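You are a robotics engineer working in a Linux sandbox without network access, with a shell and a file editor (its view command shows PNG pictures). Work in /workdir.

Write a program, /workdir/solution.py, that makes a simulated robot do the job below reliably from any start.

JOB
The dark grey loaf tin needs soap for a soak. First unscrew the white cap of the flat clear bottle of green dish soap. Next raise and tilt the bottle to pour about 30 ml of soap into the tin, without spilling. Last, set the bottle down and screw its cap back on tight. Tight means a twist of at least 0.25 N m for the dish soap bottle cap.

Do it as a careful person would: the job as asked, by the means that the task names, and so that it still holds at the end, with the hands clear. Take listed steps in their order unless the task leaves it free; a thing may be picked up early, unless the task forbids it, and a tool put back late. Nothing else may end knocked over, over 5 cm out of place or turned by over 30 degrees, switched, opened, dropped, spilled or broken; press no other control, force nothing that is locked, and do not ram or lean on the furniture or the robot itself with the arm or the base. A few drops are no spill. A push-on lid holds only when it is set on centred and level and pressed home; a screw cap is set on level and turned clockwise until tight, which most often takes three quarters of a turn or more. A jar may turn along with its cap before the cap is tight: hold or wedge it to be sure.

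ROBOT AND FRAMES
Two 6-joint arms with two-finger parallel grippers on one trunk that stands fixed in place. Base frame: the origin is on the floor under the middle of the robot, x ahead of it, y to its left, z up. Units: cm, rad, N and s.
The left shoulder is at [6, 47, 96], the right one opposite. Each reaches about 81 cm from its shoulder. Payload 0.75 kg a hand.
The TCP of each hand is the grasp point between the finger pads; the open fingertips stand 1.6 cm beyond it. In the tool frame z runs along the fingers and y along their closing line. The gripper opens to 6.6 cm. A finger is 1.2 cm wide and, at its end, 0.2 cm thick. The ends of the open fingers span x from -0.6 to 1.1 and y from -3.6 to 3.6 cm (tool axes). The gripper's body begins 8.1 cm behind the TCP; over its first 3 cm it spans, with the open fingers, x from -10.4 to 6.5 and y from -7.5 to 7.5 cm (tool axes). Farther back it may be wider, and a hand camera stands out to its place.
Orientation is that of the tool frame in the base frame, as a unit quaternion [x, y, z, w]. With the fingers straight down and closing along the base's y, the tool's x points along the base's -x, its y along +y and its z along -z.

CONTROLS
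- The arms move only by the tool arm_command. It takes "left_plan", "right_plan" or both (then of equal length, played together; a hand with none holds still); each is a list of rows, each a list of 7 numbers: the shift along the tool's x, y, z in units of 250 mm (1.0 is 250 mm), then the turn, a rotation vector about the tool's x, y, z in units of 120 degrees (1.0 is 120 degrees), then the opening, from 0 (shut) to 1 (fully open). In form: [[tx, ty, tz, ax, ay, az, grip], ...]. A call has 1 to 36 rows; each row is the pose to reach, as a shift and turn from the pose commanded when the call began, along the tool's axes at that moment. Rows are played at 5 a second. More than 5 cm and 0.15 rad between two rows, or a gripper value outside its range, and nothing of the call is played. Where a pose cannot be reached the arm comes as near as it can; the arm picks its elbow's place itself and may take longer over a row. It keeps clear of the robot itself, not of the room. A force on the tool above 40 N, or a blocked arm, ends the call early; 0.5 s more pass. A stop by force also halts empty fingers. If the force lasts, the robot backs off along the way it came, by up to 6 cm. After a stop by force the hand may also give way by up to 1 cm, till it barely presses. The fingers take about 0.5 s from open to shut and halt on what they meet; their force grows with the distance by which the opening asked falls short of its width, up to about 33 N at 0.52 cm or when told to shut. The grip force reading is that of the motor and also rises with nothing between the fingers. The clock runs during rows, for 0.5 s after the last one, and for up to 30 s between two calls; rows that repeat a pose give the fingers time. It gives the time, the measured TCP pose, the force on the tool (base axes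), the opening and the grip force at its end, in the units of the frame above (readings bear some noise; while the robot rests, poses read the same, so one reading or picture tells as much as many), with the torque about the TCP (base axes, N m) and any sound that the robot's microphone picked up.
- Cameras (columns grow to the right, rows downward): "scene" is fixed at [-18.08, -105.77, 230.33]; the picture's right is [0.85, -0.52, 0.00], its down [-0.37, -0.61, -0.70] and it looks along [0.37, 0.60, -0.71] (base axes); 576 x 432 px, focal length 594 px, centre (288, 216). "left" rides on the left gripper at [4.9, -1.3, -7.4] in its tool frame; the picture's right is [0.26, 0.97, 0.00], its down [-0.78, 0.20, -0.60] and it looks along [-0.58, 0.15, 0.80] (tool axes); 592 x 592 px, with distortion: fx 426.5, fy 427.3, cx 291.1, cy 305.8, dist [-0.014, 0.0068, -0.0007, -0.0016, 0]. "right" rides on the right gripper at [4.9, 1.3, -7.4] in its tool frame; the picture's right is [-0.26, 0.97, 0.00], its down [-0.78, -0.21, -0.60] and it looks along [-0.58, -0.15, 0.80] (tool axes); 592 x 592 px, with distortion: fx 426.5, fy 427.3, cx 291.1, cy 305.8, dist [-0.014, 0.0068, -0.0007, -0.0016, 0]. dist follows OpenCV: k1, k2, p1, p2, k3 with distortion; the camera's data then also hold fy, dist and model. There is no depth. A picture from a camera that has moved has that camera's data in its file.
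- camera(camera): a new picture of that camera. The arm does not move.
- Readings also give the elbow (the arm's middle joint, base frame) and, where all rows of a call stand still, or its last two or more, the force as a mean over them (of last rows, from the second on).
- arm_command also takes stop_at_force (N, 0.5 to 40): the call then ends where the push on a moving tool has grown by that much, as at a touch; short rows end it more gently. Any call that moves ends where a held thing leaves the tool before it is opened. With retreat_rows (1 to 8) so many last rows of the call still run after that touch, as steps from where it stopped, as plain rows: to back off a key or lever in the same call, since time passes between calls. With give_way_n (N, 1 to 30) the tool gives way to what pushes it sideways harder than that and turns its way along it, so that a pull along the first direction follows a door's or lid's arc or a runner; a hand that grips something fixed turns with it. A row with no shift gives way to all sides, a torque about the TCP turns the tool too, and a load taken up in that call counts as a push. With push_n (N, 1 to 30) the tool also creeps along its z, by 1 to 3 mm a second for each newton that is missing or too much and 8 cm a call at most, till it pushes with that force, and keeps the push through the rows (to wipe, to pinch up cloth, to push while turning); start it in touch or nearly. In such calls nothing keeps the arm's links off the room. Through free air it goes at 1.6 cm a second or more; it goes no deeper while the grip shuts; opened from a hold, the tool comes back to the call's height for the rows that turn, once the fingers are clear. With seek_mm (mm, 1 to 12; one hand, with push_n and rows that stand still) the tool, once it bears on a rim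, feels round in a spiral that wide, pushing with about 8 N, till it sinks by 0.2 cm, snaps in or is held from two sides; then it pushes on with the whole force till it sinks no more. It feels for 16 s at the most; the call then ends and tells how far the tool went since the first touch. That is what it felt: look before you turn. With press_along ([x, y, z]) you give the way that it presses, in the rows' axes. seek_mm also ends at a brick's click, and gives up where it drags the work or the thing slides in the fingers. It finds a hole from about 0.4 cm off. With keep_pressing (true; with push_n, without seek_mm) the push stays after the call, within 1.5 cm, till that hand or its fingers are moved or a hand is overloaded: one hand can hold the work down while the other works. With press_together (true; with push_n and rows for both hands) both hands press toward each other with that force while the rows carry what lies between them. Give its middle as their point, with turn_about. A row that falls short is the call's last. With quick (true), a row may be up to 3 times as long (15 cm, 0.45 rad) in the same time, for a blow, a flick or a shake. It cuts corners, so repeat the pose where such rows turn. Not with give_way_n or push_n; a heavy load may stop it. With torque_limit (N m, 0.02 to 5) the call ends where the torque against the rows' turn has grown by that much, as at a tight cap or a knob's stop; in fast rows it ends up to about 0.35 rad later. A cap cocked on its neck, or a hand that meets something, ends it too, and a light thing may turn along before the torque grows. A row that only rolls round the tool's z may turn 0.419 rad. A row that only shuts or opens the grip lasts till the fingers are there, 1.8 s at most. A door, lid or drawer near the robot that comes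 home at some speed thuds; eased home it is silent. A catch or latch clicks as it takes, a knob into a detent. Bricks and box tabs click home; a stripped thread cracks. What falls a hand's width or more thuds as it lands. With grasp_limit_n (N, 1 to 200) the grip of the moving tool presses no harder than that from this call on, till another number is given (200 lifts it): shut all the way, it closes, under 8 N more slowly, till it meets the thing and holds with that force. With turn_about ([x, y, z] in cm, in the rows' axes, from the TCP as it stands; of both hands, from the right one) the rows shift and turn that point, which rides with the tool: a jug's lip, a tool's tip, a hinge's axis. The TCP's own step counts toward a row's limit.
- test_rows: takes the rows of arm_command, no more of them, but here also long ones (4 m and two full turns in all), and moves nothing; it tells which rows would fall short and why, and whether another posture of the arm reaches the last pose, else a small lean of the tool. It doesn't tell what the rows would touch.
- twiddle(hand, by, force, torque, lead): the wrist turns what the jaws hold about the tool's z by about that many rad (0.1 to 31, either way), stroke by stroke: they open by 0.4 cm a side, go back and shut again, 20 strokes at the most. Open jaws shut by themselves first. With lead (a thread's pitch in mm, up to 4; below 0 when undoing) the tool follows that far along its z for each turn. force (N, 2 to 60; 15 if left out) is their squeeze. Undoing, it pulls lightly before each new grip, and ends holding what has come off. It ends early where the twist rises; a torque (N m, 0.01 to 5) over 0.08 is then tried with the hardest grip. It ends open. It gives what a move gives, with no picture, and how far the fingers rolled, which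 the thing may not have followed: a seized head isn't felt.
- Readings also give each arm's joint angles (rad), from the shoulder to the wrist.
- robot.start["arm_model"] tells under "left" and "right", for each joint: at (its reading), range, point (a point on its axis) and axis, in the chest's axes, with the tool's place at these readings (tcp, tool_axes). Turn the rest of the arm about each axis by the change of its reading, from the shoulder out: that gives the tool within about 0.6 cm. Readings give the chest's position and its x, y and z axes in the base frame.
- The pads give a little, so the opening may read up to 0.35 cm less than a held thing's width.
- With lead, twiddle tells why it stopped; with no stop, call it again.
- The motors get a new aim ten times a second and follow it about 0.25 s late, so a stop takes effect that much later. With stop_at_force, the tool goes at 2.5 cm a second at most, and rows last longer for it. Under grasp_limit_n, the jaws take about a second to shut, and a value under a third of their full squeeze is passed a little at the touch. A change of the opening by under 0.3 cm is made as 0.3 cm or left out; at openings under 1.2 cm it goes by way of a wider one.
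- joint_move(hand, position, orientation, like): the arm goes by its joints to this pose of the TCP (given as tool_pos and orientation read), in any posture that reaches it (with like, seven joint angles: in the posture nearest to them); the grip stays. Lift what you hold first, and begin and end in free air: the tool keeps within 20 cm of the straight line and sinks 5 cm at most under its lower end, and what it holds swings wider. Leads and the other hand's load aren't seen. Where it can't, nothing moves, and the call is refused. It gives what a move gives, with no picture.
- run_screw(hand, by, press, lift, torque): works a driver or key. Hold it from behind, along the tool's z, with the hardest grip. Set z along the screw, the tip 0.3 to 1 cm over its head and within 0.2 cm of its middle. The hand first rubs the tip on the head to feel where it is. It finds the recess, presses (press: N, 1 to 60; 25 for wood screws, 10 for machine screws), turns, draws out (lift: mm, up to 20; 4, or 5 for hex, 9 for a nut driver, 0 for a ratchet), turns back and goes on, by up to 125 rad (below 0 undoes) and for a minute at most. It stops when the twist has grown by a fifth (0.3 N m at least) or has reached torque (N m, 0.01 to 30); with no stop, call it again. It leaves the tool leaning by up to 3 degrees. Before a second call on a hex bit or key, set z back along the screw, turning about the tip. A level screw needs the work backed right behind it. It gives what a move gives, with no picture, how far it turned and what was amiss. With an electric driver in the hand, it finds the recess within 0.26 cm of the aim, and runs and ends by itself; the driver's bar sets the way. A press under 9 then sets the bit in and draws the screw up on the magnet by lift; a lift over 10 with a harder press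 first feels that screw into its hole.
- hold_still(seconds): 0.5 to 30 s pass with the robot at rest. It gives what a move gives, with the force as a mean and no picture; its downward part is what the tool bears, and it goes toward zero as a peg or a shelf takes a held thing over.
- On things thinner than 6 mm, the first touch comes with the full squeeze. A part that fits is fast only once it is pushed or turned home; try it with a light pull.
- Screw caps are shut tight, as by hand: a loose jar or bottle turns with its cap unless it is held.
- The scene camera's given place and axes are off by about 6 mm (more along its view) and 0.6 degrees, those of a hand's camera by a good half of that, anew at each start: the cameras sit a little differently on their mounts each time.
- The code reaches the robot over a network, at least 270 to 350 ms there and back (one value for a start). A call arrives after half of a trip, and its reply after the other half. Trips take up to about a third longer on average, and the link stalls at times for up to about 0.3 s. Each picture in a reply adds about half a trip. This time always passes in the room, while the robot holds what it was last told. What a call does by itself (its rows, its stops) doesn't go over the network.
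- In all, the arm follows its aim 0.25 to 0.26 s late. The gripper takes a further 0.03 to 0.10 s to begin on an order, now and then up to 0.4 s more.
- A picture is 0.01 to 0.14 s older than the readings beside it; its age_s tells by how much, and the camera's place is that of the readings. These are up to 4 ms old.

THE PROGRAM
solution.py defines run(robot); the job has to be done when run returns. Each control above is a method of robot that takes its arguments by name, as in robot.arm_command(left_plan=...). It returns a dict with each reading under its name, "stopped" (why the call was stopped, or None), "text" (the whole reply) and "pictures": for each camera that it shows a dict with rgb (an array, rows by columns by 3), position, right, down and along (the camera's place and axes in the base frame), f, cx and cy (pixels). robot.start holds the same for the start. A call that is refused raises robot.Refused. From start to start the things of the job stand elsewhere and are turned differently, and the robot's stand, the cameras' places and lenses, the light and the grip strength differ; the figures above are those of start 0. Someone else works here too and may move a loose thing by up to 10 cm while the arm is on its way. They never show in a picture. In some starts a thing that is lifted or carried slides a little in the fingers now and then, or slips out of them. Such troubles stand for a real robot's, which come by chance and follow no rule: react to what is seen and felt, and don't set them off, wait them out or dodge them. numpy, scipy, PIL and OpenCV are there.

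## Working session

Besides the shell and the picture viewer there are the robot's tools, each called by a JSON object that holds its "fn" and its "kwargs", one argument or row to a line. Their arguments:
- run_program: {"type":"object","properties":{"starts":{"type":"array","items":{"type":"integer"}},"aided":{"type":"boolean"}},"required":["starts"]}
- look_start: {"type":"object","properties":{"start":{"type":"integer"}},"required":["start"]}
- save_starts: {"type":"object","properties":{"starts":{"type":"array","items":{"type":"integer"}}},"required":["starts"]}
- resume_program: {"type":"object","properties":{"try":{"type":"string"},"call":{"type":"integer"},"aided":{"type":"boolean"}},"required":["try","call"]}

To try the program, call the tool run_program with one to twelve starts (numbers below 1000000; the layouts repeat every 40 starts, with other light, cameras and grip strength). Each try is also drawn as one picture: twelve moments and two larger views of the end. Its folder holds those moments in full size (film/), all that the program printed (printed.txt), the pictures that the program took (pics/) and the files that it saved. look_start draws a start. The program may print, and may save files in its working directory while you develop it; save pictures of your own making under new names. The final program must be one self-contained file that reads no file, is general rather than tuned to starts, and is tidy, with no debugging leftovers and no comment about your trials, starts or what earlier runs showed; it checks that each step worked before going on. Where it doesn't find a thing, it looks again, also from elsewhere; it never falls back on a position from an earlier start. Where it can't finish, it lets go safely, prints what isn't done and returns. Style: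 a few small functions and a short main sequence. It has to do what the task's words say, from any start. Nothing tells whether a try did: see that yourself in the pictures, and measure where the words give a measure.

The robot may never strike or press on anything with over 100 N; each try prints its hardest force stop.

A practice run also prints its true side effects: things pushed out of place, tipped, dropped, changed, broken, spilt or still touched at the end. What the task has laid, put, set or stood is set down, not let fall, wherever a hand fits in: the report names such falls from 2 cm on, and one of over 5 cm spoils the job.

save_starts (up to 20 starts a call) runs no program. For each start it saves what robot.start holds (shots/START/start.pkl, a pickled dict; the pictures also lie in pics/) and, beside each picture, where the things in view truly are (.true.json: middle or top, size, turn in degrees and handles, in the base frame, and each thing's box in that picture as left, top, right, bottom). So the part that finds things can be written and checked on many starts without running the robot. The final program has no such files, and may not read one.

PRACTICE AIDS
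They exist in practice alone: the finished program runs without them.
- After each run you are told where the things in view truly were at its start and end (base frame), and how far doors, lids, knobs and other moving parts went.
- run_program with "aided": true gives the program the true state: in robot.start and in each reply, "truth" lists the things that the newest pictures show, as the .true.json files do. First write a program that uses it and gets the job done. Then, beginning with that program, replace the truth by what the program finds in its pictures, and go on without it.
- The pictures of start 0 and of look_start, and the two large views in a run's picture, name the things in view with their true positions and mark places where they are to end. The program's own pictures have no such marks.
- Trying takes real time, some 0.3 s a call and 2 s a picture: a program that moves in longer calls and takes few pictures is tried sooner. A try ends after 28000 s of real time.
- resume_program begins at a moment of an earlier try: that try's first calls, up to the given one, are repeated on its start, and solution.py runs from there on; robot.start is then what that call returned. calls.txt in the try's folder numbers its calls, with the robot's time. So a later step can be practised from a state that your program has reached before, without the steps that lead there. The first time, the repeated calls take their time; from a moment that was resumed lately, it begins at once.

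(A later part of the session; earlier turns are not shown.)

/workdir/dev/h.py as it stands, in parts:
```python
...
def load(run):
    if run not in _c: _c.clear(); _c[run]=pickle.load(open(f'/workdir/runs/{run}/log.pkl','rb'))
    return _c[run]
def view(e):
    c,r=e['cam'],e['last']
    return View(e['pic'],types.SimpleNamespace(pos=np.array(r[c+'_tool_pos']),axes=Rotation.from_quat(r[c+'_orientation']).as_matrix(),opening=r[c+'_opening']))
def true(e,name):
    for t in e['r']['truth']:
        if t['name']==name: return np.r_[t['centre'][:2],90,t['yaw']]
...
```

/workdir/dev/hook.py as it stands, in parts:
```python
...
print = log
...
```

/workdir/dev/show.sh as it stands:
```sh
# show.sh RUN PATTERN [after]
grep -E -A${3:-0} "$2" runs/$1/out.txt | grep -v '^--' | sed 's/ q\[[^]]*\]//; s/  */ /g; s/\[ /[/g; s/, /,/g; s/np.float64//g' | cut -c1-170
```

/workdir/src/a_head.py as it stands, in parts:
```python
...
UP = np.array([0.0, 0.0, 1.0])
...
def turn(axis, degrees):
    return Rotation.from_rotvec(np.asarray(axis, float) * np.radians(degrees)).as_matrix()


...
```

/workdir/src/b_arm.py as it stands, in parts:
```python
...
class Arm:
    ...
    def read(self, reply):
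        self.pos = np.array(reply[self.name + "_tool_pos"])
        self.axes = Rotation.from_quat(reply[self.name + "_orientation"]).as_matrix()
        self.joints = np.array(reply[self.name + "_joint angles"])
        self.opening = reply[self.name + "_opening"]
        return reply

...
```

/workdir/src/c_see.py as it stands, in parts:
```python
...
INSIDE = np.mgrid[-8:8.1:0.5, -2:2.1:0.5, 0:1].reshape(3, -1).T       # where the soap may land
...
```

```bash
cd /workdir && sh dev/show.sh 013_start24 "." | awk 'NR%1==0' | cut -c1-150 | sed -n 1,260p
```

```text
1 7s l go<overview<find_tin<choose_spot [38.11 29.05 130.81] o6.61 F[-6. 5. -11.] Mz0.0 B[57.6,-14.1,100.7] y131 t0 C[57.6,-14.1,110.8] y131 t0 
2 10s l go<overview<find_tin<choose_spot [37.34 24.79 135.14] o6.61 F[-4. 5. -12.] Mz-0.04 B[57.6,-14.1,100.7] y131 t0 C[57.6,-14.1,110.8] y131 t0 
3 PIC0 left overview<find_tin<choose_spot
 FIT TIN 0.79 [51.43 13.05 90.05 0.92 1.05 1.21] err[1.23 0.15 0.05] yaw-1
spot [31.25 15.5 90. ] 1.5 edge 25.25
4 20s r go<overview<find_bottle<fetch [37.91 -23.75 136.47] o6.61 F[-8. -7. -16.] Mz-0.1 B[57.6,-14.1,100.7] y131 t0 C[57.6,-14.1,110.8] y131 t0 
5 21s r go<overview<find_bottle<fetch [37.98 -23.61 136.63] o6.61 F[-3. -4. -4.] Mz0.01 B[57.6,-14.1,100.7] y131 t0 C[57.6,-14.1,110.8] y131 t0 
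6 PIC1 right overview<find_bottle<fetch
 FIT BOTTLE 0.62 [56.46 -14.22 90.06 131.19 1.79 1.34] err[-1.14 -0.12 0.06] yaw0
7 33s r go<close_in<find_bottle<fetch [46.1 -20.92 118.25] o6.61 F[12. 9. 3.] Mz0.04 B[57.6,-14.1,100.7] y131 t0 C[57.6,-14.1,110.8] y131 t0 
8 PIC2 right close_in<find_bottle<fetch
 FIT BOTTLE 0.63 [57.27 -15.51 89.99 132.66 2.85 1.43] err[-0.33 -1.41 -0.01] yaw2
9 41s r go<close_in<find_bottle<fetch [52.55 -18.31 114.23] o6.61 F[-12. -5. -1.] Mz-0.04 B[57.6,-14.1,100.7] y131 t0 C[57.6,-14.1,110.8] y131 t0 
10 PIC3 right close_in<find_bottle<fetch
 FIT BOTTLE 0.68 [57.63 -15.29 90.15 128.96 2.22 1.51] err[0.03 -1.19 0.15] yaw-2
11 54s r go<fetch [53.14 -18.09 114.19] o6.61 F[-12. -6. -4.] Mz-0.02 B[57.6,-14.1,100.7] y131 t0 C[57.6,-14.1,110.8] y131 t0 
12 56s r go<fetch [53.89 -17.7 111.5 ] o6.61 F[0. 3. 5.] Mz-0.04 B[57.6,-14.1,100.7] y131 t0 C[57.6,-14.1,110.8] y131 t0 
13 57s r go<fetch [53.94 -18.01 111.25] o6.61 F[1. 1. 7.] Mz0.07 B[57.6,-14.1,100.7] y131 t0 C[57.6,-14.1,110.8] y131 t0 
14 58s r go<fetch [53.9 -17.8 111.01] o6.61 F[-9. -6. -0.] Mz-0.09 B[57.6,-14.1,100.7] y131 t0 C[57.6,-14.1,110.8] y131 t0 
15 61s r go<fetch [57.57 -15.14 110.88] o6.61 F[-13. -9. -2.] Mz0.02 B[57.6,-14.1,100.7] y131 t0 C[57.6,-14.1,110.8] y131 t0 
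16 62s r go<fetch [57.64 -15.19 110.98] o6.61 F[-10. -4. 1.] Mz-0.07 B[57.6,-14.1,100.7] y131 t0 C[57.6,-14.1,110.8] y131 t0 
17 64s r fingers<fetch [57.72 -15.24 111.04] o2.9 F[-9. -4. 0.] Mz-0.03 B[57.5,-13.9,100.7] y131 t1 C[57.4,-13.7,110.8] y131 t1 
18 65s r go<fetch [58.1 -15.34 111.64] o2.9 F[2. -1. -12.] Mz0.05 B[57.7,-14.2,101.3] y130 t2 C[57.8,-13.9,111.4] y130 t2 
19 67s r go<fetch [57.7 -15.43 113.33] o2.9 F[2. 2. -12.] Mz0.0 B[57.5,-14.1,103.1] y131 t1 C[57.4,-13.9,113.2] y131 t1 
20 69s r glide<fetch [50.8 -10.85 113.4 ] o2.9 F[16. 10. -2.] Mz0.0 B[50.5,-9.5,103.1] y139 t1 C[50.3,-9.3,113.2] y139 t1 
21 72s r glide<fetch [43.45 -5.97 113.51] o2.9 F[12. 13. -4.] Mz-0.03 B[43.0,-4.6,103.2] y148 t1 C[42.8,-4.5,113.3] y148 t1 
22 74s r glide<fetch [36.28 -1.66 113.33] o2.9 F[9. 10. -6.] Mz0.01 B[35.7,-0.3,103.0] y156 t1 C[35.5,-0.2,113.1] y156 t2 
23 76s r go<glide<fetch [29.42 3.13 112.48] o2.9 F[-4. -13. -2.] Mz0.04 B[28.7,4.4,102.2] y164 t1 C[28.5,4.5,112.3] y164 t1 
24 78s r go<glide<fetch [28.99 3.21 113.33] o2.9 F[2. 2. -12.] Mz0.07 B[28.3,4.6,103.0] y165 t2 C[28.0,4.6,113.1] y165 t2 
25 80s r glide<fetch [30.54 11.47 113.32] o2.9 F[-5. -18. -4.] Mz0.02 B[29.8,12.7,103.0] y166 t2 C[29.5,12.8,113.1] y166 t2 
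26 82s r go<glide<fetch [31.48 15.5 113.27] o2.9 F[-7. -19. -5.] Mz-0.01 B[30.7,16.8,102.9] y167 t1 C[30.5,16.8,113.0] y167 t1 
27 83s r lower<fetch [31.12 15.54 112.04] o2.9 F[2. 1. 5.] Mz0.01 B[30.3,16.8,101.7] y167 t1 C[30.1,16.9,111.8] y167 t1 
28 84s r lower<fetch [31.34 15.5 111.67] o2.9 F[-0. 1. 6.] Mz0.02 B[30.6,16.7,101.3] y167 t2 C[30.3,16.9,111.4] y167 t2 
29 85s r lower<fetch [31.05 15.61 111.23] o2.9 F[0. 1. 4.] Mz-0.02 B[30.2,16.8,100.9] y167 t2 C[30.0,17.0,111.0] y167 t2 
30 87s r lower<fetch [31.29 15.55 111.08] o2.9 F[-1. 3. 7.] Mz0.0 B[30.4,16.8,100.7] y167 t1 C[30.2,16.9,110.8] y167 t1 
31 88s r lower<fetch [31.31 15.51 111.07] o2.9 F[1. 2. 7.] Mz0.03 B[30.4,16.8,100.7] y167 t1 C[30.3,16.9,110.8] y167 t1 
32 89s r lower<fetch [31.2 15.54 111.09] o2.9 F[1. 1. 10.] Mz-0.05 B[30.4,16.8,100.7] y167 t1 C[30.1,16.9,110.8] y167 t1 
33 91s r fingers<back_off<fetch [31. 15.71 110.53] o6.61 F[-0. 2. 4.] Mz-0.04 B[30.6,16.8,100.7] y167 t0 C[30.6,16.8,110.8] y167 t0 
34 93s r go<back_off<fetch [28.06 9.35 110.19] o6.61 F[6. 18. -2.] Mz-0.04 B[30.6,16.8,100.7] y167 t0 C[30.6,16.8,110.8] y167 t0 
35 95s r go<square_up [24.95 2.08 110.61] o6.61 F[5. 15. -3.] Mz-0.05 B[30.6,16.8,100.7] y167 t0 C[30.6,16.8,110.8] y167 t0 
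36 103s l go<close_in<over_cap<square_up [28.21 23.59 121.13] o6.61 F[2. -1. 5.] Mz-0.07 B[30.6,16.8,100.7] y167 t0 C[30.6,16.8,110.8] y167 t0 
37 108s l go<close_in<over_cap<square_up [24. 25.05 117.69] o6.61 F[2. -2. 6.] Mz-0.01 B[30.6,16.8,100.7] y167 t0 C[30.6,16.8,110.8] y167 t0 
38 PIC4 left close_in<over_cap<square_up
 FIT BOTTLE 0.60 [30.15 17.45 90.4 166.38 -0.4 -1.35] err[-0.45 0.65 0.4 ] yaw-1
39 116s l go<close_in<over_cap<square_up [29.88 17.65 114.3 ] o6.61 F[-10. 11. -10.] Mz-0.05 B[30.6,16.8,100.7] y167 t0 C[30.6,16.8,110.8] y167 t0 
40 PIC5 left close_in<over_cap<square_up
 FIT BOTTLE 0.58 [31.02 16.83 90.29 167.34 1.2 0.13] err[0.42 0.03 0.29] yaw0
41 129s l go<over_cap<square_up [31.44 16.82 114.55] o6.61 F[2. -3. 6.] Mz0.0 B[30.6,16.8,100.7] y167 t0 C[30.6,16.8,110.8] y167 t0 
42 PIC6 left over_cap<square_up
 FIT BOTTLE 0.60 [30.99 17.38 90.38 167.28 -0.37 1.02] err[0.39 0.58 0.38] yaw0
43 131s l go<grip_cap<square_up [31. 17.37 114.88] o6.61 F[11. -14. 9.] Mz0.09 B[30.6,16.8,100.7] y167 t0 C[30.6,16.8,110.8] y167 t0 
44 133s l go<grip_cap<square_up [31.18 17.38 114.5 ] o6.61 F[-10. 11. -12.] Mz0.03 B[30.6,16.8,100.7] y167 t0 C[30.6,16.8,110.8] y167 t0 
45 134s l go<grip_cap<square_up [31.38 17.19 112.27] o6.61 F[12. -15. 10.] Mz0.06 B[30.6,16.8,100.7] y167 t0 C[30.6,16.8,110.8] y167 t0 
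46 136s l go<grip_cap<square_up [31.25 17.31 112.16] o6.61 F[12. -15. 10.] Mz0.01 B[30.6,16.8,100.7] y167 t0 C[30.6,16.8,110.8] y167 t0 
47 137s l go<grip_cap<square_up [31.14 17.29 112.2 ] o6.61 F[6. -7. 3.] Mz0.02 B[30.6,16.8,100.7] y167 t0 C[30.6,16.8,110.8] y167 t0 
48 138s l go<grip_cap<square_up [31.18 17.25 112.31] o6.61 F[-10. 12. -11.] Mz-0.04 B[30.6,16.8,100.7] y167 t0 C[30.6,16.8,110.8] y167 t0 
49 140s l fingers<grip_cap<square_up [31.21 17.22 112.32] o2.9 F[-8. 11. -5.] Mz-0.05 B[30.7,16.7,100.7] y167 t0 C[30.8,16.6,110.8] y167 t1 
50 143s l roll<square_up [31.24 17.11 112.33] o2.9 F[2. -2. 4.] Mz-0.11 B[31.2,16.5,100.7] y-112 t1 C[31.1,16.6,110.8] y-112 t1 
51 145s l fingers<square_up [31.25 17.12 112.34] o6.61 F[-3. 6. -5.] Mz-0.02 B[31.3,16.4,100.7] y-112 t0 C[31.3,16.4,110.8] y-112 t0 
52 146s l go<square_up [31.22 17.21 114.73] o6.61 F[-9. 13. -14.] Mz-0.04 B[31.3,16.4,100.7] y-112 t0 C[31.3,16.4,110.8] y-112 t0 
53 151s l go<close_in<over_cap<square_up [23.2 26.77 118.21] o6.61 F[8. -9. 9.] Mz-0.07 B[31.3,16.4,100.7] y-112 t0 C[31.3,16.4,110.8] y-112 t0 
54 PIC7 left close_in<over_cap<square_up
 FIT BOTTLE 0.59 [32.35 16.48 89.61 243.68 0.98 2.02] err[1.05 0.08 -0.39] yaw-4
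55 159s l go<close_in<over_cap<square_up [32.69 16.5 113.97] o6.61 F[-12. 12. -11.] Mz0.01 B[31.3,16.4,100.7] y-112 t0 C[31.3,16.4,110.8] y-112 t0 
56 PIC8 left close_in<over_cap<square_up
 FIT BOTTLE 0.57 [31.69 16.41 90.46 244.23 1.66 -0.04] err[0.39 0.01 0.46] yaw-4
57 172s l go<over_cap<square_up [31.84 16.45 114.43] o6.61 F[3. -3. -1.] Mz-0.04 B[31.3,16.4,100.7] y-112 t0 C[31.3,16.4,110.8] y-112 t0 
58 PIC9 left over_cap<square_up
 FIT BOTTLE 0.56 [31.62 17.04 90.47 242.2 0.41 0.68] err[0.32 0.64 0.47] yaw-6
59 175s l go<square_up [22.64 27.63 119.46] o6.61 F[7. -7. 8.] Mz-0.1 B[31.3,16.4,100.7] y-112 t0 C[31.3,16.4,110.8] y-112 t0 
60 183s r go<close_in<find_bottle<hold_bottle [27.12 5.43 118.44] o6.61 F[-6. -8. -0.] Mz-0.02 B[31.3,16.4,100.7] y-112 t0 C[31.3,16.4,110.8] y-112 t0
61 184s r go<close_in<find_bottle<hold_bottle [27.13 5.44 118.46] o6.61 F[-5. -8. 1.] Mz-0.03 B[31.3,16.4,100.7] y-112 t0 C[31.3,16.4,110.8] y-112 t0 
62 PIC10 right close_in<find_bottle<hold_bottle
 FIT BOTTLE 0.75 [31.58 14.51 90.33 64.19 1.27 2.2 ] err[0.28 -1.89 0.33] yaw-4
63 192s r go<close_in<find_bottle<hold_bottle [29.37 9.53 114.73] o6.61 F[-5. -14. -1.] Mz0.06 B[31.3,16.4,100.7] y-112 t0 C[31.3,16.4,110.8] y-112 t0
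64 PIC11 right close_in<find_bottle<hold_bottle
 FIT BOTTLE 0.73 [31.87 15.12 90.18 245.96 1.01 2.24] err[0.57 -1.28 0.18] yaw-2
65 205s r go<hold_bottle [28.34 7.86 114.03] o6.61 F[9. 17. -0.] Mz0.11 B[31.3,16.4,100.7] y-112 t0 C[31.3,16.4,110.8] y-112 t0 
66 206s r go<hold_bottle [28.35 7.82 114.06] o6.61 F[7. 14. -2.] Mz0.05 B[31.3,16.4,100.7] y-112 t0 C[31.3,16.4,110.8] y-112 t0 
67 209s r go<hold_bottle [29.66 8.78 99.96] o6.61 F[0. 2. 6.] Mz-0.04 B[31.3,16.4,100.7] y-112 t0 C[31.3,16.4,110.8] y-112 t0 
68 210s r go<hold_bottle [29.26 8.52 99.62] o6.61 F[6. 15. -7.] Mz0.12 B[31.3,16.4,100.7] y-112 t0 C[31.3,16.4,110.8] y-112 t0 
69 211s r go<hold_bottle [28.92 8.8 100.59] o6.61 F[2. 0. -10.] Mz0.04 B[31.3,16.4,100.7] y-112 t0 C[31.3,16.4,110.8] y-112 t0 
70 213s r go<hold_bottle [28.9 8.68 100.1 ] o6.61 F[2. 2. 2.] Mz0.03 B[31.3,16.4,100.7] y-112 t0 C[31.3,16.4,110.8] y-112 t0 
71 215s r go<hold_bottle [31.69 15.16 100.25] o6.61 F[-8. -16. 2.] Mz-0.06 B[31.3,16.4,100.7] y-112 t0 C[31.3,16.4,110.8] y-112 t0 
72 217s r fingers<hold_bottle [31.88 15.13 100.31] o3.85 F[-5. -14. 4.] Mz0.02 B[30.7,16.7,100.8] y-113 t4 C[30.1,17.0,110.8] y-113 t4 
73 222s l go<close_in<over_cap<unscrew [23.9 25.98 118.32] o6.61 F[-4. 4. -5.] Mz-0.03 B[30.7,16.8,100.8] y-113 t4 C[30.1,17.1,110.8] y-113 t4 
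74 PIC12 left close_in<over_cap<unscrew
 FIT BOTTLE 0.59 [29.53 17.73 89.61 246.11 -1.24 -3.51] err[-0.57 0.63 -0.39] yaw-1
75 229s l go<close_in<over_cap<unscrew [29.84 18.11 113.52] o6.61 F[-10. 11. -8.] Mz0.09 B[30.7,16.8,100.8] y-113 t4 C[30.1,17.1,110.8] y-113 t4 
76 PIC13 left close_in<over_cap<unscrew
 FIT BOTTLE 0.55 [30.18 17.43 90.21 245.66 -1.04 -3.24] err[0.08 0.33 0.21] yaw-1
77 242s l go<over_cap<unscrew [30.48 17.66 114.51] o6.61 F[-8. 10. -8.] Mz0.01 B[30.8,16.9,100.8] y-113 t4 C[30.2,17.2,110.8] y-113 t4 
78 PIC14 left over_cap<unscrew
 FIT BOTTLE 0.54 [30.62 17.73 90.39 246.63 -0.92 -2.16] err[0.42 0.53 0.39] yaw-0
79 245s l go<grip_cap<unscrew [30.7 17.26 114.1 ] o6.61 F[12. -12. 11.] Mz-0.03 B[30.8,16.9,100.8] y-113 t4 C[30.2,17.2,110.8] y-113 t4 
80 246s l go<grip_cap<unscrew [30.57 17.74 114.38] o6.61 F[10. -14. 12.] Mz0.04 B[30.8,16.9,100.8] y-113 t4 C[30.2,17.2,110.8] y-113 t4 
81 248s l go<grip_cap<unscrew [30.7 17.65 112.21] o6.61 F[10. -13. 9.] Mz-0.02 B[30.8,16.9,100.8] y-113 t4 C[30.2,17.2,110.8] y-113 t4 
82 249s l go<grip_cap<unscrew [30.66 17.67 112.2 ] o6.61 F[9. -10. 6.] Mz-0.08 B[30.8,16.9,100.8] y-113 t4 C[30.2,17.2,110.8] y-113 t4 
83 250s l go<grip_cap<unscrew [30.53 17.76 111.96] o6.61 F[2. -2. 6.] Mz-0.02 B[30.8,16.9,100.8] y-113 t4 C[30.2,17.2,110.8] y-113 t4 
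84 252s l go<grip_cap<unscrew [30.48 17.8 112.05] o6.61 F[-9. 12. -12.] Mz-0.08 B[30.8,16.9,100.8] y-113 t4 C[30.2,17.2,110.8] y-113 t4 
85 253s l fingers<grip_cap<unscrew [30.44 17.72 112.06] o2.9 F[-4. 7. 0.] Mz-0.08 B[30.8,16.9,100.8] y-113 t4 C[30.2,17.3,110.9] y-113 t4 
86 257s l roll<unscrew [30.35 17.64 112.22] o2.9 F[-9. 10. -7.] Mz-0.08 B[30.7,16.9,100.8] y-113 t4 C[30.1,17.3,111.0] y47 t4 
87 259s l fingers<unscrew [30.39 17.66 112.22] o5.28 F[-3. 5. -4.] Mz0.0 B[30.7,16.9,100.8] y-113 t4 C[30.0,17.2,111.0] y48 t4 
88 262s l roll<unscrew [30.52 17.73 112.22] o5.28 F[2. -2. 5.] Mz0.02 B[30.7,16.9,100.8] y-113 t4 C[30.1,17.2,111.0] y48 t4 
89 263s l fingers<unscrew [30.5 17.64 112.2 ] o2.87 F[3. -4. 9.] Mz0.04 B[30.7,16.9,100.8] y-113 t4 C[30.2,17.3,111.0] y47 t4 
90 267s l roll<unscrew [30.52 17.71 112.33] o2.87 F[-9. 9. -5.] Mz-0.01 B[30.8,16.9,100.8] y-113 t3 C[30.3,17.2,111.2] y-146 t4 
91 270s l roll<unscrew [30.48 17.62 112.34] o2.87 F[-4. 5. 0.] Mz-0.02 B[30.8,16.9,100.8] y-113 t4 C[30.2,17.3,111.2] y8 t3 
92 272s l go<unscrew [30.61 17.8 115.13] o2.87 F[-10. 12. -13.] Mz-0.04 B[30.8,16.9,100.8] y-113 t3 C[30.3,17.5,114.0] y8 t3 
93 273s l fingers<unscrew [30.63 17.79 115.16] o2.87 F[-9. 11. -12.] Mz-0.02 B[30.8,16.9,100.8] y-113 t3 C[30.3,17.5,114.0] y8 t3 
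94 281s l go<pour [25.41 24.19 119.41] o2.87 F[8. -9. 10.] Mz-0.01 B[30.8,16.9,100.8] y-113 t3 C[25.2,23.7,118.3] y-152 t5 
95 287s l go<watch_tin<pour [44.51 22.04 121.18] o2.87 F[-16. 8. -15.] Mz-0.04 B[30.8,16.9,100.8] y-113 t3 C[44.6,21.5,120.2] y-22 t24 
96 PIC15 left watch_tin<pour
 FIT TIN 0.76 [51.08 13.31 90.15 0.71 -0. 1.7 ] err[0.88 0.41 0.15] yaw-1
pour point [0. 0. 0.] 0.8691616711470559
97 290s r go<pour [31.91 15.25 101.22] o3.85 F[2. 3. -12.] Mz-0.01 B[30.8,16.8,101.7] y-113 t4 C[44.6,21.5,120.3] y-22 t24 
98 292s r go<pour [31.85 15.05 102.26] o3.85 F[8. 18. -9.] Mz0.02 B[30.7,16.7,102.7] y-113 t4 C[44.6,21.5,120.3] y-22 t24 
99 294s r go<pour [31.75 15.09 107.85] o3.85 F[3. 3. -10.] Mz0.03 B[30.7,16.6,108.3] y-113 t4 C[44.7,21.5,120.3] y-22 t24 
100 296s r go<hold_high<pour [30.61 14.22 118.16] o3.85 F[4. 3. -10.] Mz-0.02 B[29.9,15.8,118.3] y-112 t17 C[44.7,21.5,120.3] y-22 t24 
101 303s r go<pour [56.09 1.81 110.75] o3.85 F[-2. -2. 3.] Mz0.36 B[55.7,3.6,110.7] y-152 t6 C[44.8,21.5,120.3] y-22 t24 
102 306s r go<pour [56.3 1.72 110.62] o3.85 F[5. 7. -6.] Mz-0.24 B[55.8,3.6,110.5] y-153 t53 C[44.8,21.5,120.3] y-21 t24 
103 308s r go<pour [56.15 1.9 108.06] o3.85 F[-1. -0. 4.] Mz0.14 B[55.7,3.7,107.9] y-154 t79 C[44.8,21.5,120.3] y-21 t24 
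104 PIC16 left floor_colour<pour
105 310s r roll<pour [56.16 1.87 107.91] o3.85 F[-2. -3. 3.] Mz-0.04 B[55.7,3.7,107.7] y-154 t82 C[44.8,21.5,120.3] y-21 t24 
106 314s r pour [56.16 1.87 107.82] o3.85 F[-2. -2. 3.] Mz-0.02 B[55.7,3.7,107.6] y-154 t82 C[44.8,21.5,120.3] y-21 t24 
107 PIC17 left floor_colour<pour
disc (8,0,(0,0))
tilt 78.5 soap 0.0
108 316s r roll<pour [56.15 1.9 107.79] o3.85 F[-2. -1. 3.] Mz-0.25 B[55.7,3.7,107.6] y-154 t84 C[44.8,21.5,120.3] y-21 t24 
109 319s r pour [56.18 1.89 107.66] o3.85 F[-3. -2. 1.] Mz-0.22 B[55.7,3.7,107.5] y-154 t84 C[44.8,21.4,120.3] y-21 t24 
110 PIC18 left floor_colour<pour
disc (8,0,(0,0))
tilt 81.0 soap 0.0
111 321s r roll<pour [56.22 1.79 107.58] o3.85 F[3. 3. 3.] Mz0.19 B[55.8,3.7,107.4] y-154 t87 C[44.8,21.4,120.2] y-21 t24 
112 325s r pour [56.2 1.8 107.45] o3.85 F[2. 1. 2.] Mz0.14 B[55.8,3.7,107.2] y-154 t87 C[44.9,21.4,120.2] y-21 t24 
113 PIC19 left floor_colour<pour
disc (8,0,(0,0))
tilt 83.5 soap 0.0
114 327s r roll<pour [56.18 1.83 107.44] o3.85 F[2. -1. 0.] Mz0.07 B[55.7,3.7,107.2] y-154 t90 C[44.9,21.4,120.2] y-21 t24 
115 330s r pour [56.17 1.86 107.35] o3.85 F[-1. -1. -1.] Mz0.09 B[55.7,3.7,107.1] y-154 t90 C[44.9,21.4,120.2] y-21 t24 
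116 PIC20 left floor_colour<pour
disc (8,0,(0,0))
tilt 86.0 soap 0.0
117 332s r roll<pour [56.24 1.79 107.18] o3.85 F[-4. -5. -1.] Mz-0.09 B[55.8,3.6,107.0] y-154 t92 C[44.9,21.4,120.2] y-21 t24 
118 336s r pour [56.23 1.83 107.2 ] o3.85 F[-5. -8. -2.] Mz-0.04 B[55.8,3.7,107.0] y-154 t92 C[44.9,21.4,120.2] y-21 t24 
119 PIC21 left floor_colour<pour
disc (8,0,(0,0))
tilt 88.5 soap 0.0
120 338s r roll<pour [56.24 1.84 107.19] o3.85 F[-7. -9. -0.] Mz-0.11 B[55.8,3.7,107.0] y-154 t95 C[44.9,21.4,120.2] y-21 t24 
121 341s r pour [56.19 1.87 107.24] o3.81 F[-5. -7. 1.] Mz-0.01 B[55.8,3.7,107.0] y-154 t95 C[44.9,21.4,120.2] y-21 t24 
122 PIC22 left floor_colour<pour
disc ((580.3999999999987),(2.9120439557122073),((0.6000000000000014),(1.2000000000000002)))
tilt 91.0 soap 8.016
123 343s r roll<pour [56.23 1.85 107.17] o3.81 F[-10. -11. -2.] Mz-0.24 B[55.8,3.7,107.0] y-154 t98 C[44.9,21.4,120.1] y-21 t24 
124 347s r pour [56.24 1.9 107.25] o3.81 F[-6. -7. 1.] Mz0.08 B[55.8,3.7,107.1] y-154 t98 C[44.9,21.4,120.1] y-21 t24 
125 PIC23 left floor_colour<pour
disc ((2209.8000000000106),(6.248199740725324),((0.20000000000000107),(1.6000000000000005)))
tilt 93.44266666666667 soap 28.752
126 349s r roll<pour [56.21 1.91 107.22] o3.81 F[5. 7. 1.] Mz-0.05 B[55.7,3.8,107.0] y-154 t80 C[44.9,21.4,120.1] y-21 t24 
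127 352s r pour [56.18 1.92 107.13] o3.81 F[4. 6. 0.] Mz0.0 B[55.7,3.8,106.9] y-154 t80 C[44.9,21.4,120.1] y-21 t24 
128 PIC24 left floor_colour<pour
disc ((2485.200000000013),(6.826419266350405),((0.20000000000000107),(1.6000000000000005)))
poured 32.556
129 355s r go<pour [56.37 1.59 111.29] o3.81 F[0. 3. -10.] Mz-0.36 B[55.9,3.4,111.2] y-154 t54 C[44.9,21.4,120.1] y-21 t24 
130 358s r go<pour [56.29 1.52 110.85] o3.81 F[15. 18. -5.] Mz-0.23 B[55.9,3.4,110.8] y-152 t6 C[44.9,21.4,120.1] y-21 t24 
131 364s r go<hold_high<set_down [30.52 14.13 118.51] o3.81 F[6. 16. 1.] Mz-0.06 B[30.0,15.6,118.7] y-112 t17 C[44.9,21.4,120.1] y-21 t24 
132 367s r go<set_down [31.97 15.08 108.02] o3.81 F[1. 2. 6.] Mz0.06 B[30.9,16.6,108.5] y-113 t4 C[44.9,21.4,120.1] y-21 t24 
133 369s r go<set_down [32.13 14.94 103.26] o3.81 F[1. 4. 5.] Mz0.05 B[31.0,16.5,103.7] y-113 t3 C[44.9,21.4,120.1] y-21 t24 
134 370s r lower<set_down [31.99 15.1 102.56] o3.81 F[-7. -17. 1.] Mz-0.01 B[30.9,16.7,103.0] y-113 t4 C[44.9,21.4,120.1] y-21 t24 
135 372s r lower<set_down [32. 15.09 102.6 ] o3.81 F[2. 2. 5.] Mz0.08 B[30.9,16.7,103.0] y-113 t3 C[44.9,21.4,120.1] y-21 t24 
136 373s r lower<set_down [31.98 15.08 102.12] o3.81 F[2. 2. 4.] Mz0.11 B[30.8,16.7,102.6] y-113 t3 C[44.9,21.4,120.1] y-21 t24 
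137 374s r lower<set_down [31.96 15.04 101.77] o3.81 F[2. 3. 6.] Mz0.02 B[30.8,16.6,102.2] y-113 t3 C[44.9,21.4,120.1] y-21 t24 
138 376s r lower<set_down [31.96 15.1 101.34] o3.81 F[-0. -1. 6.] Mz-0.04 B[30.8,16.7,101.8] y-113 t4 C[44.9,21.4,120.1] y-21 t24 
139 377s r lower<set_down [31.97 15.11 100.93] o3.81 F[-0. -3. 6.] Mz0.05 B[30.8,16.7,101.4] y-113 t4 C[44.9,21.4,120.1] y-21 t24 
140 378s r lower<set_down [32. 15.15 100.54] o3.81 F[-1. -2. 5.] Mz0.02 B[30.8,16.7,101.0] y-113 t4 C[44.9,21.4,120.1] y-21 t24 
141 380s r lower<set_down [31.94 15.19 100.33] o3.81 F[-1. -1. 6.] Mz-0.03 B[30.8,16.8,100.8] y-112 t4 C[44.9,21.4,120.1] y-21 t24 
142 381s r lower<set_down [31.95 15.19 100.31] o3.81 F[-1. -5. 6.] Mz0.02 B[30.8,16.8,100.8] y-112 t3 C[44.9,21.4,120.1] y-21 t24 
143 382s r lower<set_down [31.95 15.2 100.29] o3.81 F[-2. -6. 8.] Mz0.04 B[30.8,16.8,100.8] y-113 t3 C[44.9,21.4,120.1] y-21 t24 
144 384s r fingers<set_down [31.99 15.19 99.81] o6.61 F[-0. -3. 5.] Mz0.08 B[31.0,16.5,100.7] y-112 t2 C[44.9,21.4,120.1] y-21 t24 
145 385s r go<set_down [31.78 15.24 99.99] o6.61 F[4. 9. -8.] Mz-0.07 B[31.3,16.4,100.7] y-112 t0 C[45.0,21.4,120.0] y-21 t24 
146 386s r fingers<set_down [31.79 15.24 100.08] o3.85 F[3. 12. -3.] Mz-0.04 B[30.6,16.7,100.8] y-112 t3 C[45.0,21.4,120.0] y-21 t24 
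147 390s l go<screw_on [25.55 23.75 119.02] o2.87 F[10. -9. 10.] Mz-0.12 B[30.6,16.7,100.9] y-112 t3 C[25.2,23.4,117.9] y7 t3 
148 391s l go<screw_on [28.67 20.13 115.01] o2.87 F[0. -2. 7.] Mz0.05 B[30.6,16.7,100.9] y-112 t3 C[28.4,19.8,113.8] y8 t3 
149 PIC25 left screw_on
 FIT CAP 0.76 [29.02 20.11 93.35 0. -0.38 -3.82] err[0.62 0.31 0.35] yaw-8
 FIT OPEN 0.47 [30.38 17.2 90.58 70.29 0.52 -1.46] err[-0.22 0.5 0.38] yaw2
goal [30.03 17.21 112.25] seat [30.44 17.72 112.06]
150 394s l go<screw_on [30.13 17.44 115.28] o2.87 F[-9. 12. -13.] Mz-0.09 B[30.6,16.7,101.0] y-112 t3 C[29.8,17.1,114.1] y8 t3 
151 396s l go<screw_on [30.32 17.41 113.85] o2.87 F[10. -15. 10.] Mz0.1 B[30.6,16.7,101.0] y-112 t3 C[30.0,17.1,112.7] y8 t3 
152 397s l go<screw_on [30.42 17.37 114.21] o2.87 F[-1. 1. -9.] Mz-0.03 B[30.6,16.7,101.0] y-112 t3 C[30.2,17.0,113.1] y8 t4 
153 398s l go<screw_on [30.17 17.39 114.07] o2.87 F[10. -13. 9.] Mz0.03 B[30.6,16.7,101.1] y-112 t3 C[29.9,17.1,112.9] y8 t3 
154 400s l go<screw_on [30.18 17.4 114.02] o2.87 F[10. -13. 11.] Mz0.08 B[30.6,16.7,101.1] y-112 t3 C[29.9,17.1,112.9] y8 t3 
155 401s l lower<screw_on [30.13 17.5 113.81] o2.87 F[10. -14. 12.] Mz0.04 B[30.6,16.7,101.1] y-112 t4 C[29.8,17.1,112.6] y8 t4 
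156 402s l lower<screw_on [30.17 17.4 113.58] o2.87 F[2. -0. 11.] Mz-0.02 B[30.6,16.6,100.9] y-112 t3 C[29.9,17.1,112.4] y8 t4 
157 404s l lower<screw_on [30.21 17.31 113.44] o2.87 F[8. -7. 22.] Mz-0.04 B[30.6,16.5,100.7] y-112 t3 C[30.0,17.0,112.3] y8 t4 
158 405s l lower<screw_on [30.19 17.32 113.43] o2.87 F[7. -9. 24.] Mz0.01 B[30.6,16.5,100.7] y-112 t3 C[29.9,17.0,112.3] y8 t4 
159 410s l roll<screw_on [30.2 17.29 112.39] o2.87 F[-3. 4. -0.] Mz0.01 B[30.6,16.6,101.0] y-112 t3 C[30.0,16.8,111.2] y-161 t4 
160 414s l roll<screw_on [30.24 17.26 112.23] o2.87 F[8. -10. 16.] Mz0.15 B[30.5,16.6,100.9] y-112 t4 C[29.9,16.9,111.1] y47 t4 
turned 5.599 None
161 416s l fingers<screw_on [30.22 17.25 112.16] o5.25 F[2. -3. 6.] Mz0.0 B[30.5,16.6,101.0] y-112 t3 C[30.0,16.8,111.1] y47 t3 
162 418s l roll<screw_on [30.23 17.32 112.05] o5.25 F[-3. 6. -4.] Mz-0.02 B[30.5,16.6,101.1] y-112 t3 C[30.0,16.8,111.2] y47 t3 
163 420s l fingers<screw_on [30.2 17.31 112.07] o2.87 F[-5. 8. -1.] Mz-0.05 B[30.5,16.6,101.2] y-112 t3 C[30.0,16.8,111.3] y47 t3 
164 422s l roll<screw_on [30.21 17.33 112.07] o2.87 F[-2. 6. -7.] Mz-0.59 B[30.5,16.6,101.2] y-112 t3 C[30.0,16.8,111.3] y28 t3 stopped in row 3 (left
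turned 5.939 stopped in row 3 (left hand): the torque grew by the amount asked; the commanded pose is now the measured one
165 424s l fingers<screw_on [30.21 17.33 112.09] o5.28 F[-3. 4. -6.] Mz-0.07 B[30.5,16.6,101.1] y-112 t3 C[30.0,16.8,111.2] y28 t3 
166 426s l fingers<let_go [30.2 17.32 112.1 ] o6.58 F[-2. 3. -5.] Mz-0.07 B[30.5,16.6,101.1] y-112 t3 C[30.0,16.9,111.2] y28 t3 
167 427s l go<let_go [30.29 17.52 115.81] o6.58 F[-10. 13. -14.] Mz-0.04 B[30.5,16.6,101.1] y-112 t3 C[30.0,16.9,111.2] y28 t3 
168 430s l go<let_go [22.38 26.93 120.33] o6.58 F[8. -7. 9.] Mz-0.1 B[30.5,16.6,101.1] y-112 t3 C[30.0,16.9,111.2] y28 t3 
169 431s r fingers<back_off<let_go [31.75 15.17 100.49] o6.61 F[-1. -2. -1.] Mz-0.03 B[31.2,16.4,100.7] y-112 t1 C[31.3,16.3,110.8] y28 t1 
170 434s r go<back_off<let_go [29.06 8.93 99.77] o6.61 F[6. 15. -7.] Mz-0.03 B[31.1,16.4,100.7] y-112 t0 C[31.1,16.4,110.8] y28 t0 
171 435s r go<let_go [25.72 1.57 104.4 ] o6.61 F[6. 14. -6.] Mz0.01 B[31.1,16.4,100.7] y-112 t0 C[31.1,16.4,110.8] y28 t0 
```

```bash
cd /workdir && cat dev/e9.py dev/rect.py dev/mont.py; grep -l twiddle dev/*.py; ls shots | wc -l; ls runs/013_start24 runs/013_start24/film; cat shots/17/pics/*scene.true.json | head -c 1500
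```

```text
class View:
    def __init__(s, pic): s.pic = pic
def run(robot):
    T = robot.T; left, right = Arm(robot, 'left'), Arm(robot, 'right')
    b = np.array(T['dish soap bottle']['centre']); yaw = T['dish soap bottle']['yaw']
    for arm, h in ((right, yaw), (left, yaw - 90)):
        for d, z, p in ((21, 101.5, 36), (15, 108, 36), (15, 101.5, 60)):
            R = attitude(h + 9 * arm.side, p, -12 * arm.side); cam = np.array([b[0], b[1], z]) - d * ahead(h)
            pos = cam - R @ [4.9, 1.3 * arm.side, -7.4]
            if d == 21: arm.swing(pos + 6 * UP, R)
            arm.go(pos, R); arm.look()
        arm.go(arm.pos - 12 * ahead(h) + 10 * UP)
import sys,pickle,numpy as np,cv2
sys.path.insert(0,'/workdir/dev')
from ov import proj
from mont import mont
from scipy.spatial.transform import Rotation as Ro
def ray(p,uv):
    K=np.array([[p['f'],0,p['cx']],[0,p['fy'],p['cy']],[0,0,1]])
    x=cv2.undistortPoints(np.array([[uv]],float),K,np.array(p['dist'],float))[0,0]
    v=np.array([p['right'],p['down'],p['along']]).T@[x[0],x[1],1]; return v/np.linalg.norm(v)
def fix(p,uvs,Ps):
    a=[ray(p,uv) for uv in uvs]; b=[(P-p['position'])/np.linalg.norm(P-p['position']) for P in np.array(Ps,float)]
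    R,e=Ro.align_vectors(b,a); print('rot',R.as_rotvec(degrees=True).round(1),e, np.degrees(np.arccos(a[0]@a[1])),np.degrees(np.arccos(b[0]@b[1])))
    return dict(p,right=R.apply(p['right']),down=R.apply(p['down']),along=R.apply(p['along']))
def rect(p,o,u,s=50,w=5,h0=-2,h1=23):
    U,H=np.meshgrid(np.arange(-w,w,1/s),np.arange(h1,h0,-1/s))
    P=o+U[...,None]*u+H[...,None]*[0,0,1]
    q=proj(p,P.reshape(-1,3)).reshape(*U.shape,2).astype('f4')
    im=cv2.remap(p['rgb'],q[...,0],q[...,1],cv2.INTER_CUBIC); im=(255*(im/255)**.6).astype('u1')
    for k in range(-w,w+1):
        for j in range(h0,h1+1):
            cv2.circle(im,(int((k+w)*s),int((h1-j)*s)),2,(255,0,0) if k else (255,255,0),-1)
    for j in range(h0,h1): cv2.putText(im,str(j),(3,int((h1-j)*s)-3),0,.5,(255,255,0),1)
    return im
if __name__=='__main__':
    L=pickle.load(open('runs/012_start1/log.pkl','rb')); b=np.array([48.3,-7.8,90]); w=np.array([np.cos(np.radians(42)),np.sin(np.radians(42)),0]); n=np.array([-w[1],w[0],0]); U=np.array([0,0,1.])
    f=lambda u,v:(591-u,591-v)
    p0=fix(L[0]['pic'],[f(308,68),f(357,553)],[b+21.7*U-1.5*w,b-3.4*w])
    p3=fix(L[3]['pic'],[f(270,54),f(242,529)],[b+21.7*U+1.5*n,b+1.9*n])
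    p1=fix(L[1]['pic'],[f(326,158),f(372,580)],[b+21.7*U-1.5*w,b+4.3*U+3.8*w])
    mont([rect(p0,b,-n),rect(p3,b,-w),rect(p1,b,-n)],3)
import sys,pickle,numpy as np,cv2
def mont(ims,cols=3,out='/tmp/m.png',scale=1):
    h=max(i.shape[0] for i in ims);w=max(i.shape[1] for i in ims)
    rows=(len(ims)+cols-1)//cols
    W=np.zeros((rows*h,cols*w,3),'u1')
    for k,i in enumerate(ims):
        if i.ndim==2: i=np.dstack([i]*3)
        W[k//cols*h:k//cols*h+i.shape[0],k%cols*w:k%cols*w+i.shape[1]]=i
    if scale!=1: W=cv2.resize(W,None,fx=scale,fy=scale,interpolation=cv2.INTER_AREA if scale<1 else cv2.INTER_CUBIC)
    cv2.imwrite(out,W[...,::-1])
def upright(p):
    im=p['rgb']
    return np.ascontiguousarray(im[::-1,::-1] if p['down'][2]>0 else im)
if __name__=='__main__':
    L=pickle.load(open(sys.argv[1]+'/log.pkl','rb'))
    idx=eval(sys.argv[2]) if len(sys.argv)>2 and sys.argv[2] else range(len(L))
    ims=[]
    for i in idx:
        im=upright(L[i]['pic']).copy(); cv2.putText(im,f"{i} {L[i]['tag']}",(5,20),0,.6,(255,255,0),2); ims.append(im)
    mont(ims,int(sys.argv[3]) if len(sys.argv)>3 else 3,scale=float(sys.argv[4]) if len(sys.argv)>4 else 1)
dev/e2.py
40
runs/013_start24:
calls.txt
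film
film.png
log.pkl
out.txt
pics
printed.txt
solution.py

runs/013_start24/film:
00_0s.png
01_33s.png
02_61s.png
03_85s.png
04_116s.png
05_143s.png
06_172s.png
07_217s.png
08_257s.png
09_319s.png
10_374s.png
11_436s.png
{"time_s": 0.0, "things": [{"name": "dish soap bottle", "centre": [55.1, -4.9, 100.7], "size": [7.9, 4.5, 21.4], "yaw": -15.0, "tilt": 0, "foot_top_z": [90.0, 111.3], "box": [315, 278, 364, 373]}, {"name": "loaf tin", "centre": [67.1, 22.0, 93.5], "size": [25.0, 13.0, 7.0], "yaw": -3.0, "tilt": 0, "foot_top_z": [90.0, 97.0], "box": [285, 230, 410, 294]}, {"name": "dish brush", "centre": [42.0, 80.0, 92.0], "size": [25.0, 5.0, 3.9], "yaw": -90.0, "tilt": 0, "foot_top_z": [90.0, 93.9], "handles": [[41.9, 86.5, 91.3]], "box": [185, 163, 208, 199]}]}
```

```bash
cd /workdir && cat > /tmp/a.py <<'E'
exec(open('/workdir/dev/h.py').read())
ims=[]
for run in ('013_start24','013_start1'):
    L=load(run); es=[e for e in L if e['tag'].startswith('floor')]
    for e in es[-4:]:
        v=view(e); ims.append((255*(v.rgb/255)**.7).astype('u1'))
rows=[np.hstack([cv2.resize(i,(380,380),interpolation=cv2.INTER_AREA) for i in ims[k:k+4]]) for k in (0,4)]
cv2.imwrite('/tmp/m.png',np.vstack(rows)[...,::-1])
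E
python /tmp/a.py
```

```text
(no output)
```

View /tmp/m.png

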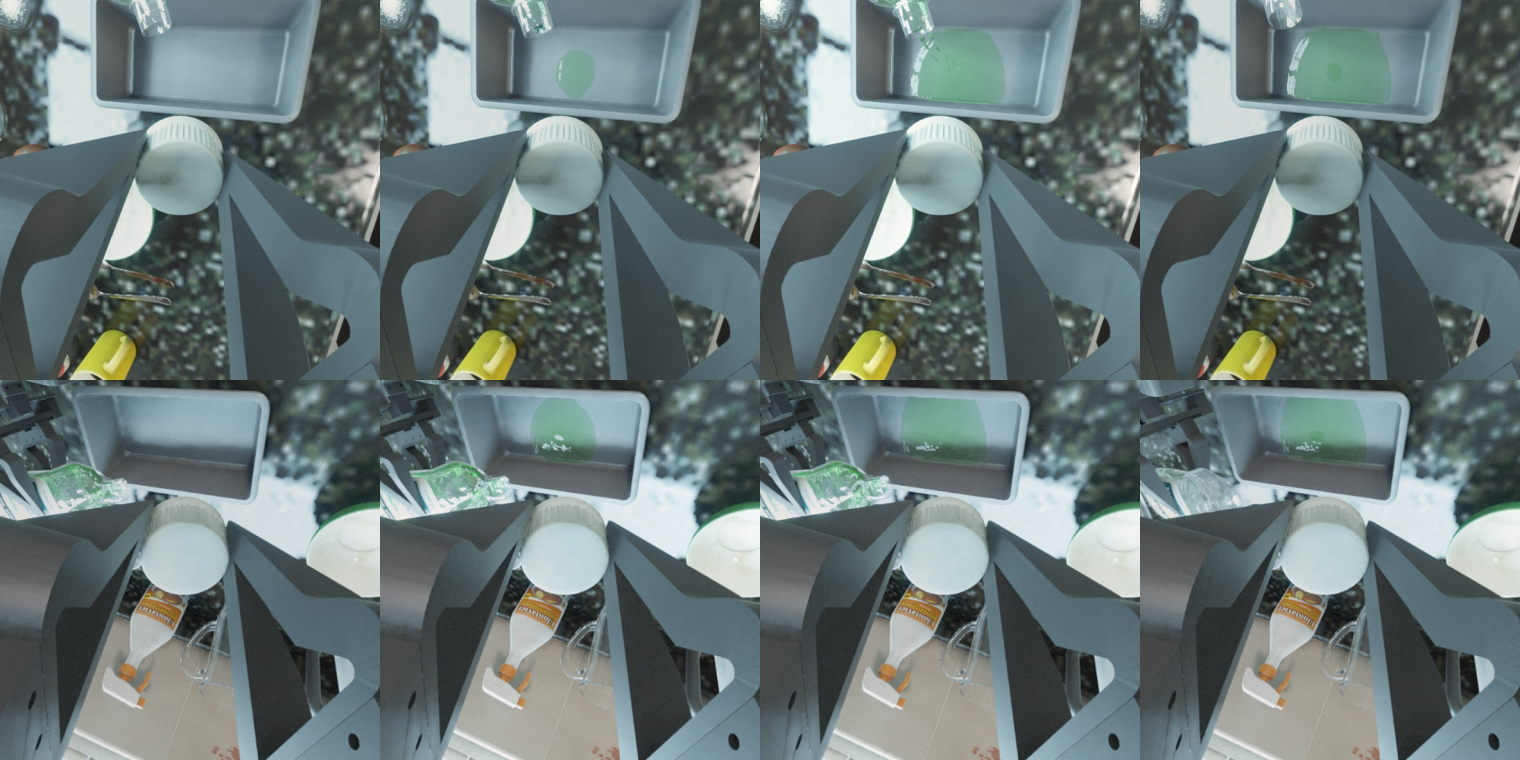

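```bash
cd /workdir && python dev/mont.py runs/012_start1 "[0,1,3]" 3 0.8; cat dev/e2.py | head -50; python - <<'E'
import json,glob,numpy as np
exec(open('/workdir/dev/h.py').read())
out=[]
for s in range(40):
    T={}
    for f in glob.glob(f'/workdir/shots/{s}/pics/*.true.json'):
        for t in json.load(open(f))['things']: T[t['name']]=t
    t=T.get('loaf tin'); b=T.get('dish soap bottle')
    if not t: out.append(f'{s}:?'); continue
    P=INSIDE@turn(UP,t['yaw']).T+t['centre']
    d=np.linalg.norm(P[:,:2]-[6,-47],axis=1)
    out.append(f"{s}:({t['centre'][0]:.0f},{t['centre'][1]:.0f},y{t['yaw']:.0f}) d{np.linalg.norm(np.array(t['centre'][:2])-[6,-47]):.0f}/{d.min():.0f}")
print('  '.join(out))
E
```

```text
def run(robot):
    T = things(robot.start); b = np.array(T['dish soap bottle']['centre']); yaw = T['dish soap bottle']['yaw']
    A = Arm(robot, 'right'); L = Arm(robot, 'left')
    g = np.array([b[0], b[1], 100.])
    A.jump(g - 12 * head(yaw) + 8 * UP, frame(yaw, 0)); A.show('jump'); A.line(g - 8 * head(yaw)); A.show('pre'); tr(snap(robot, 'right', 'pre'))
    A.line(g, step=1.5); A.show('at'); snap(robot, 'right', 'at')
    A.line(grip=0, hold=3); A.show('shut'); tr(snap(robot, 'right', 'shut'))
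    A.line(g + 10 * UP); A.show('lift'); tr(snap(robot, 'right', 'lift'))
    S = np.array([31, 13, 100.])
    A.line(S + 10 * UP, frame(67, 0)); A.show('over'); tr(snap(robot, 'right', 'over'))
    A.line(S + 1.5 * UP); A.show('low')
    for k in range(4):
        A.line(A.p - .6 * UP, hold=1); A.show('down')
    r = snap(robot, 'right', 'down'); tr(r)
    c = np.array(things(r)['dish soap bottle cap']['centre'])
    L.line(c + [-6, 8, 5], frame(-54, 90)); L.show('near'); snap(robot, 'left', 'near')
    L.line(c + [0, 0, 5]); L.show('above'); snap(robot, 'left', 'above')
    L.line(c + [0, 0, 5] + (L.p - L.pos), hold=1); L.show('above'); snap(robot, 'left', 'above')
    L.line(L.p - 4.2 * UP, step=1); L.show('at'); snap(robot, 'left', 'at')
    r = L.read(robot.twiddle(hand='left', by=-12, force=30, lead=-3)); print(extra(r)); L.show('twiddled'); A.read(r); A.show('hold')
    tr(snap(robot, 'left', 'tw')); snap(robot, 'right', 'tw'); snap(robot, 'scene')
    dump()
0:(57,21,y9) d85/78  1:(53,14,y-82) d77/70  2:(52,17,y-90) d79/71  3:(58,18,y-7) d84/78  4:(53,8,y-80) d72/66  5:(53,17,y-173) d79/72  6:(54,12,y79) d76/68  7:(51,17,y106) d78/72  8:(53,16,y94) d79/72  9:(52,27,y-90) d87/79  10:(58,16,y179) d81/75  11:(57,20,y166) d84/79  12:(53,22,y174) d83/78  13:(59,13,y173) d81/75  14:(51,12,y-77) d75/68  15:(53,15,y-177) d78/71  16:(62,15,y73) d84/75  17:(67,22,y-3) d92/86  18:(52,14,y15) d77/69  19:(56,20,y-170) d84/77  20:(55,22,y-177) d85/78  21:(53,24,y86) d85/77  22:(53,16,y-83) d79/71  23:(52,12,y-90) d75/67  24:(50,13,y2) d74/68  25:(54,20,y86) d83/75  26:(52,20,y-94) d81/73  27:(52,20,y-68) d81/75  28:(54,14,y-10) d78/73  29:(55,7,y93) d73/66  30:(52,27,y-175) d87/81  31:(50,10,y115) d72/67  32:(53,24,y9) d86/79  33:(55,19,y87) d82/75  34:(53,25,y-164) d86/78  35:(55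,18,y95) d82/75  36:(57,17,y0) d82/75  37:(52,23,y169) d84/79  38:(51,25,y71) d85/77  39:(52,-1,y89) d65/58
```

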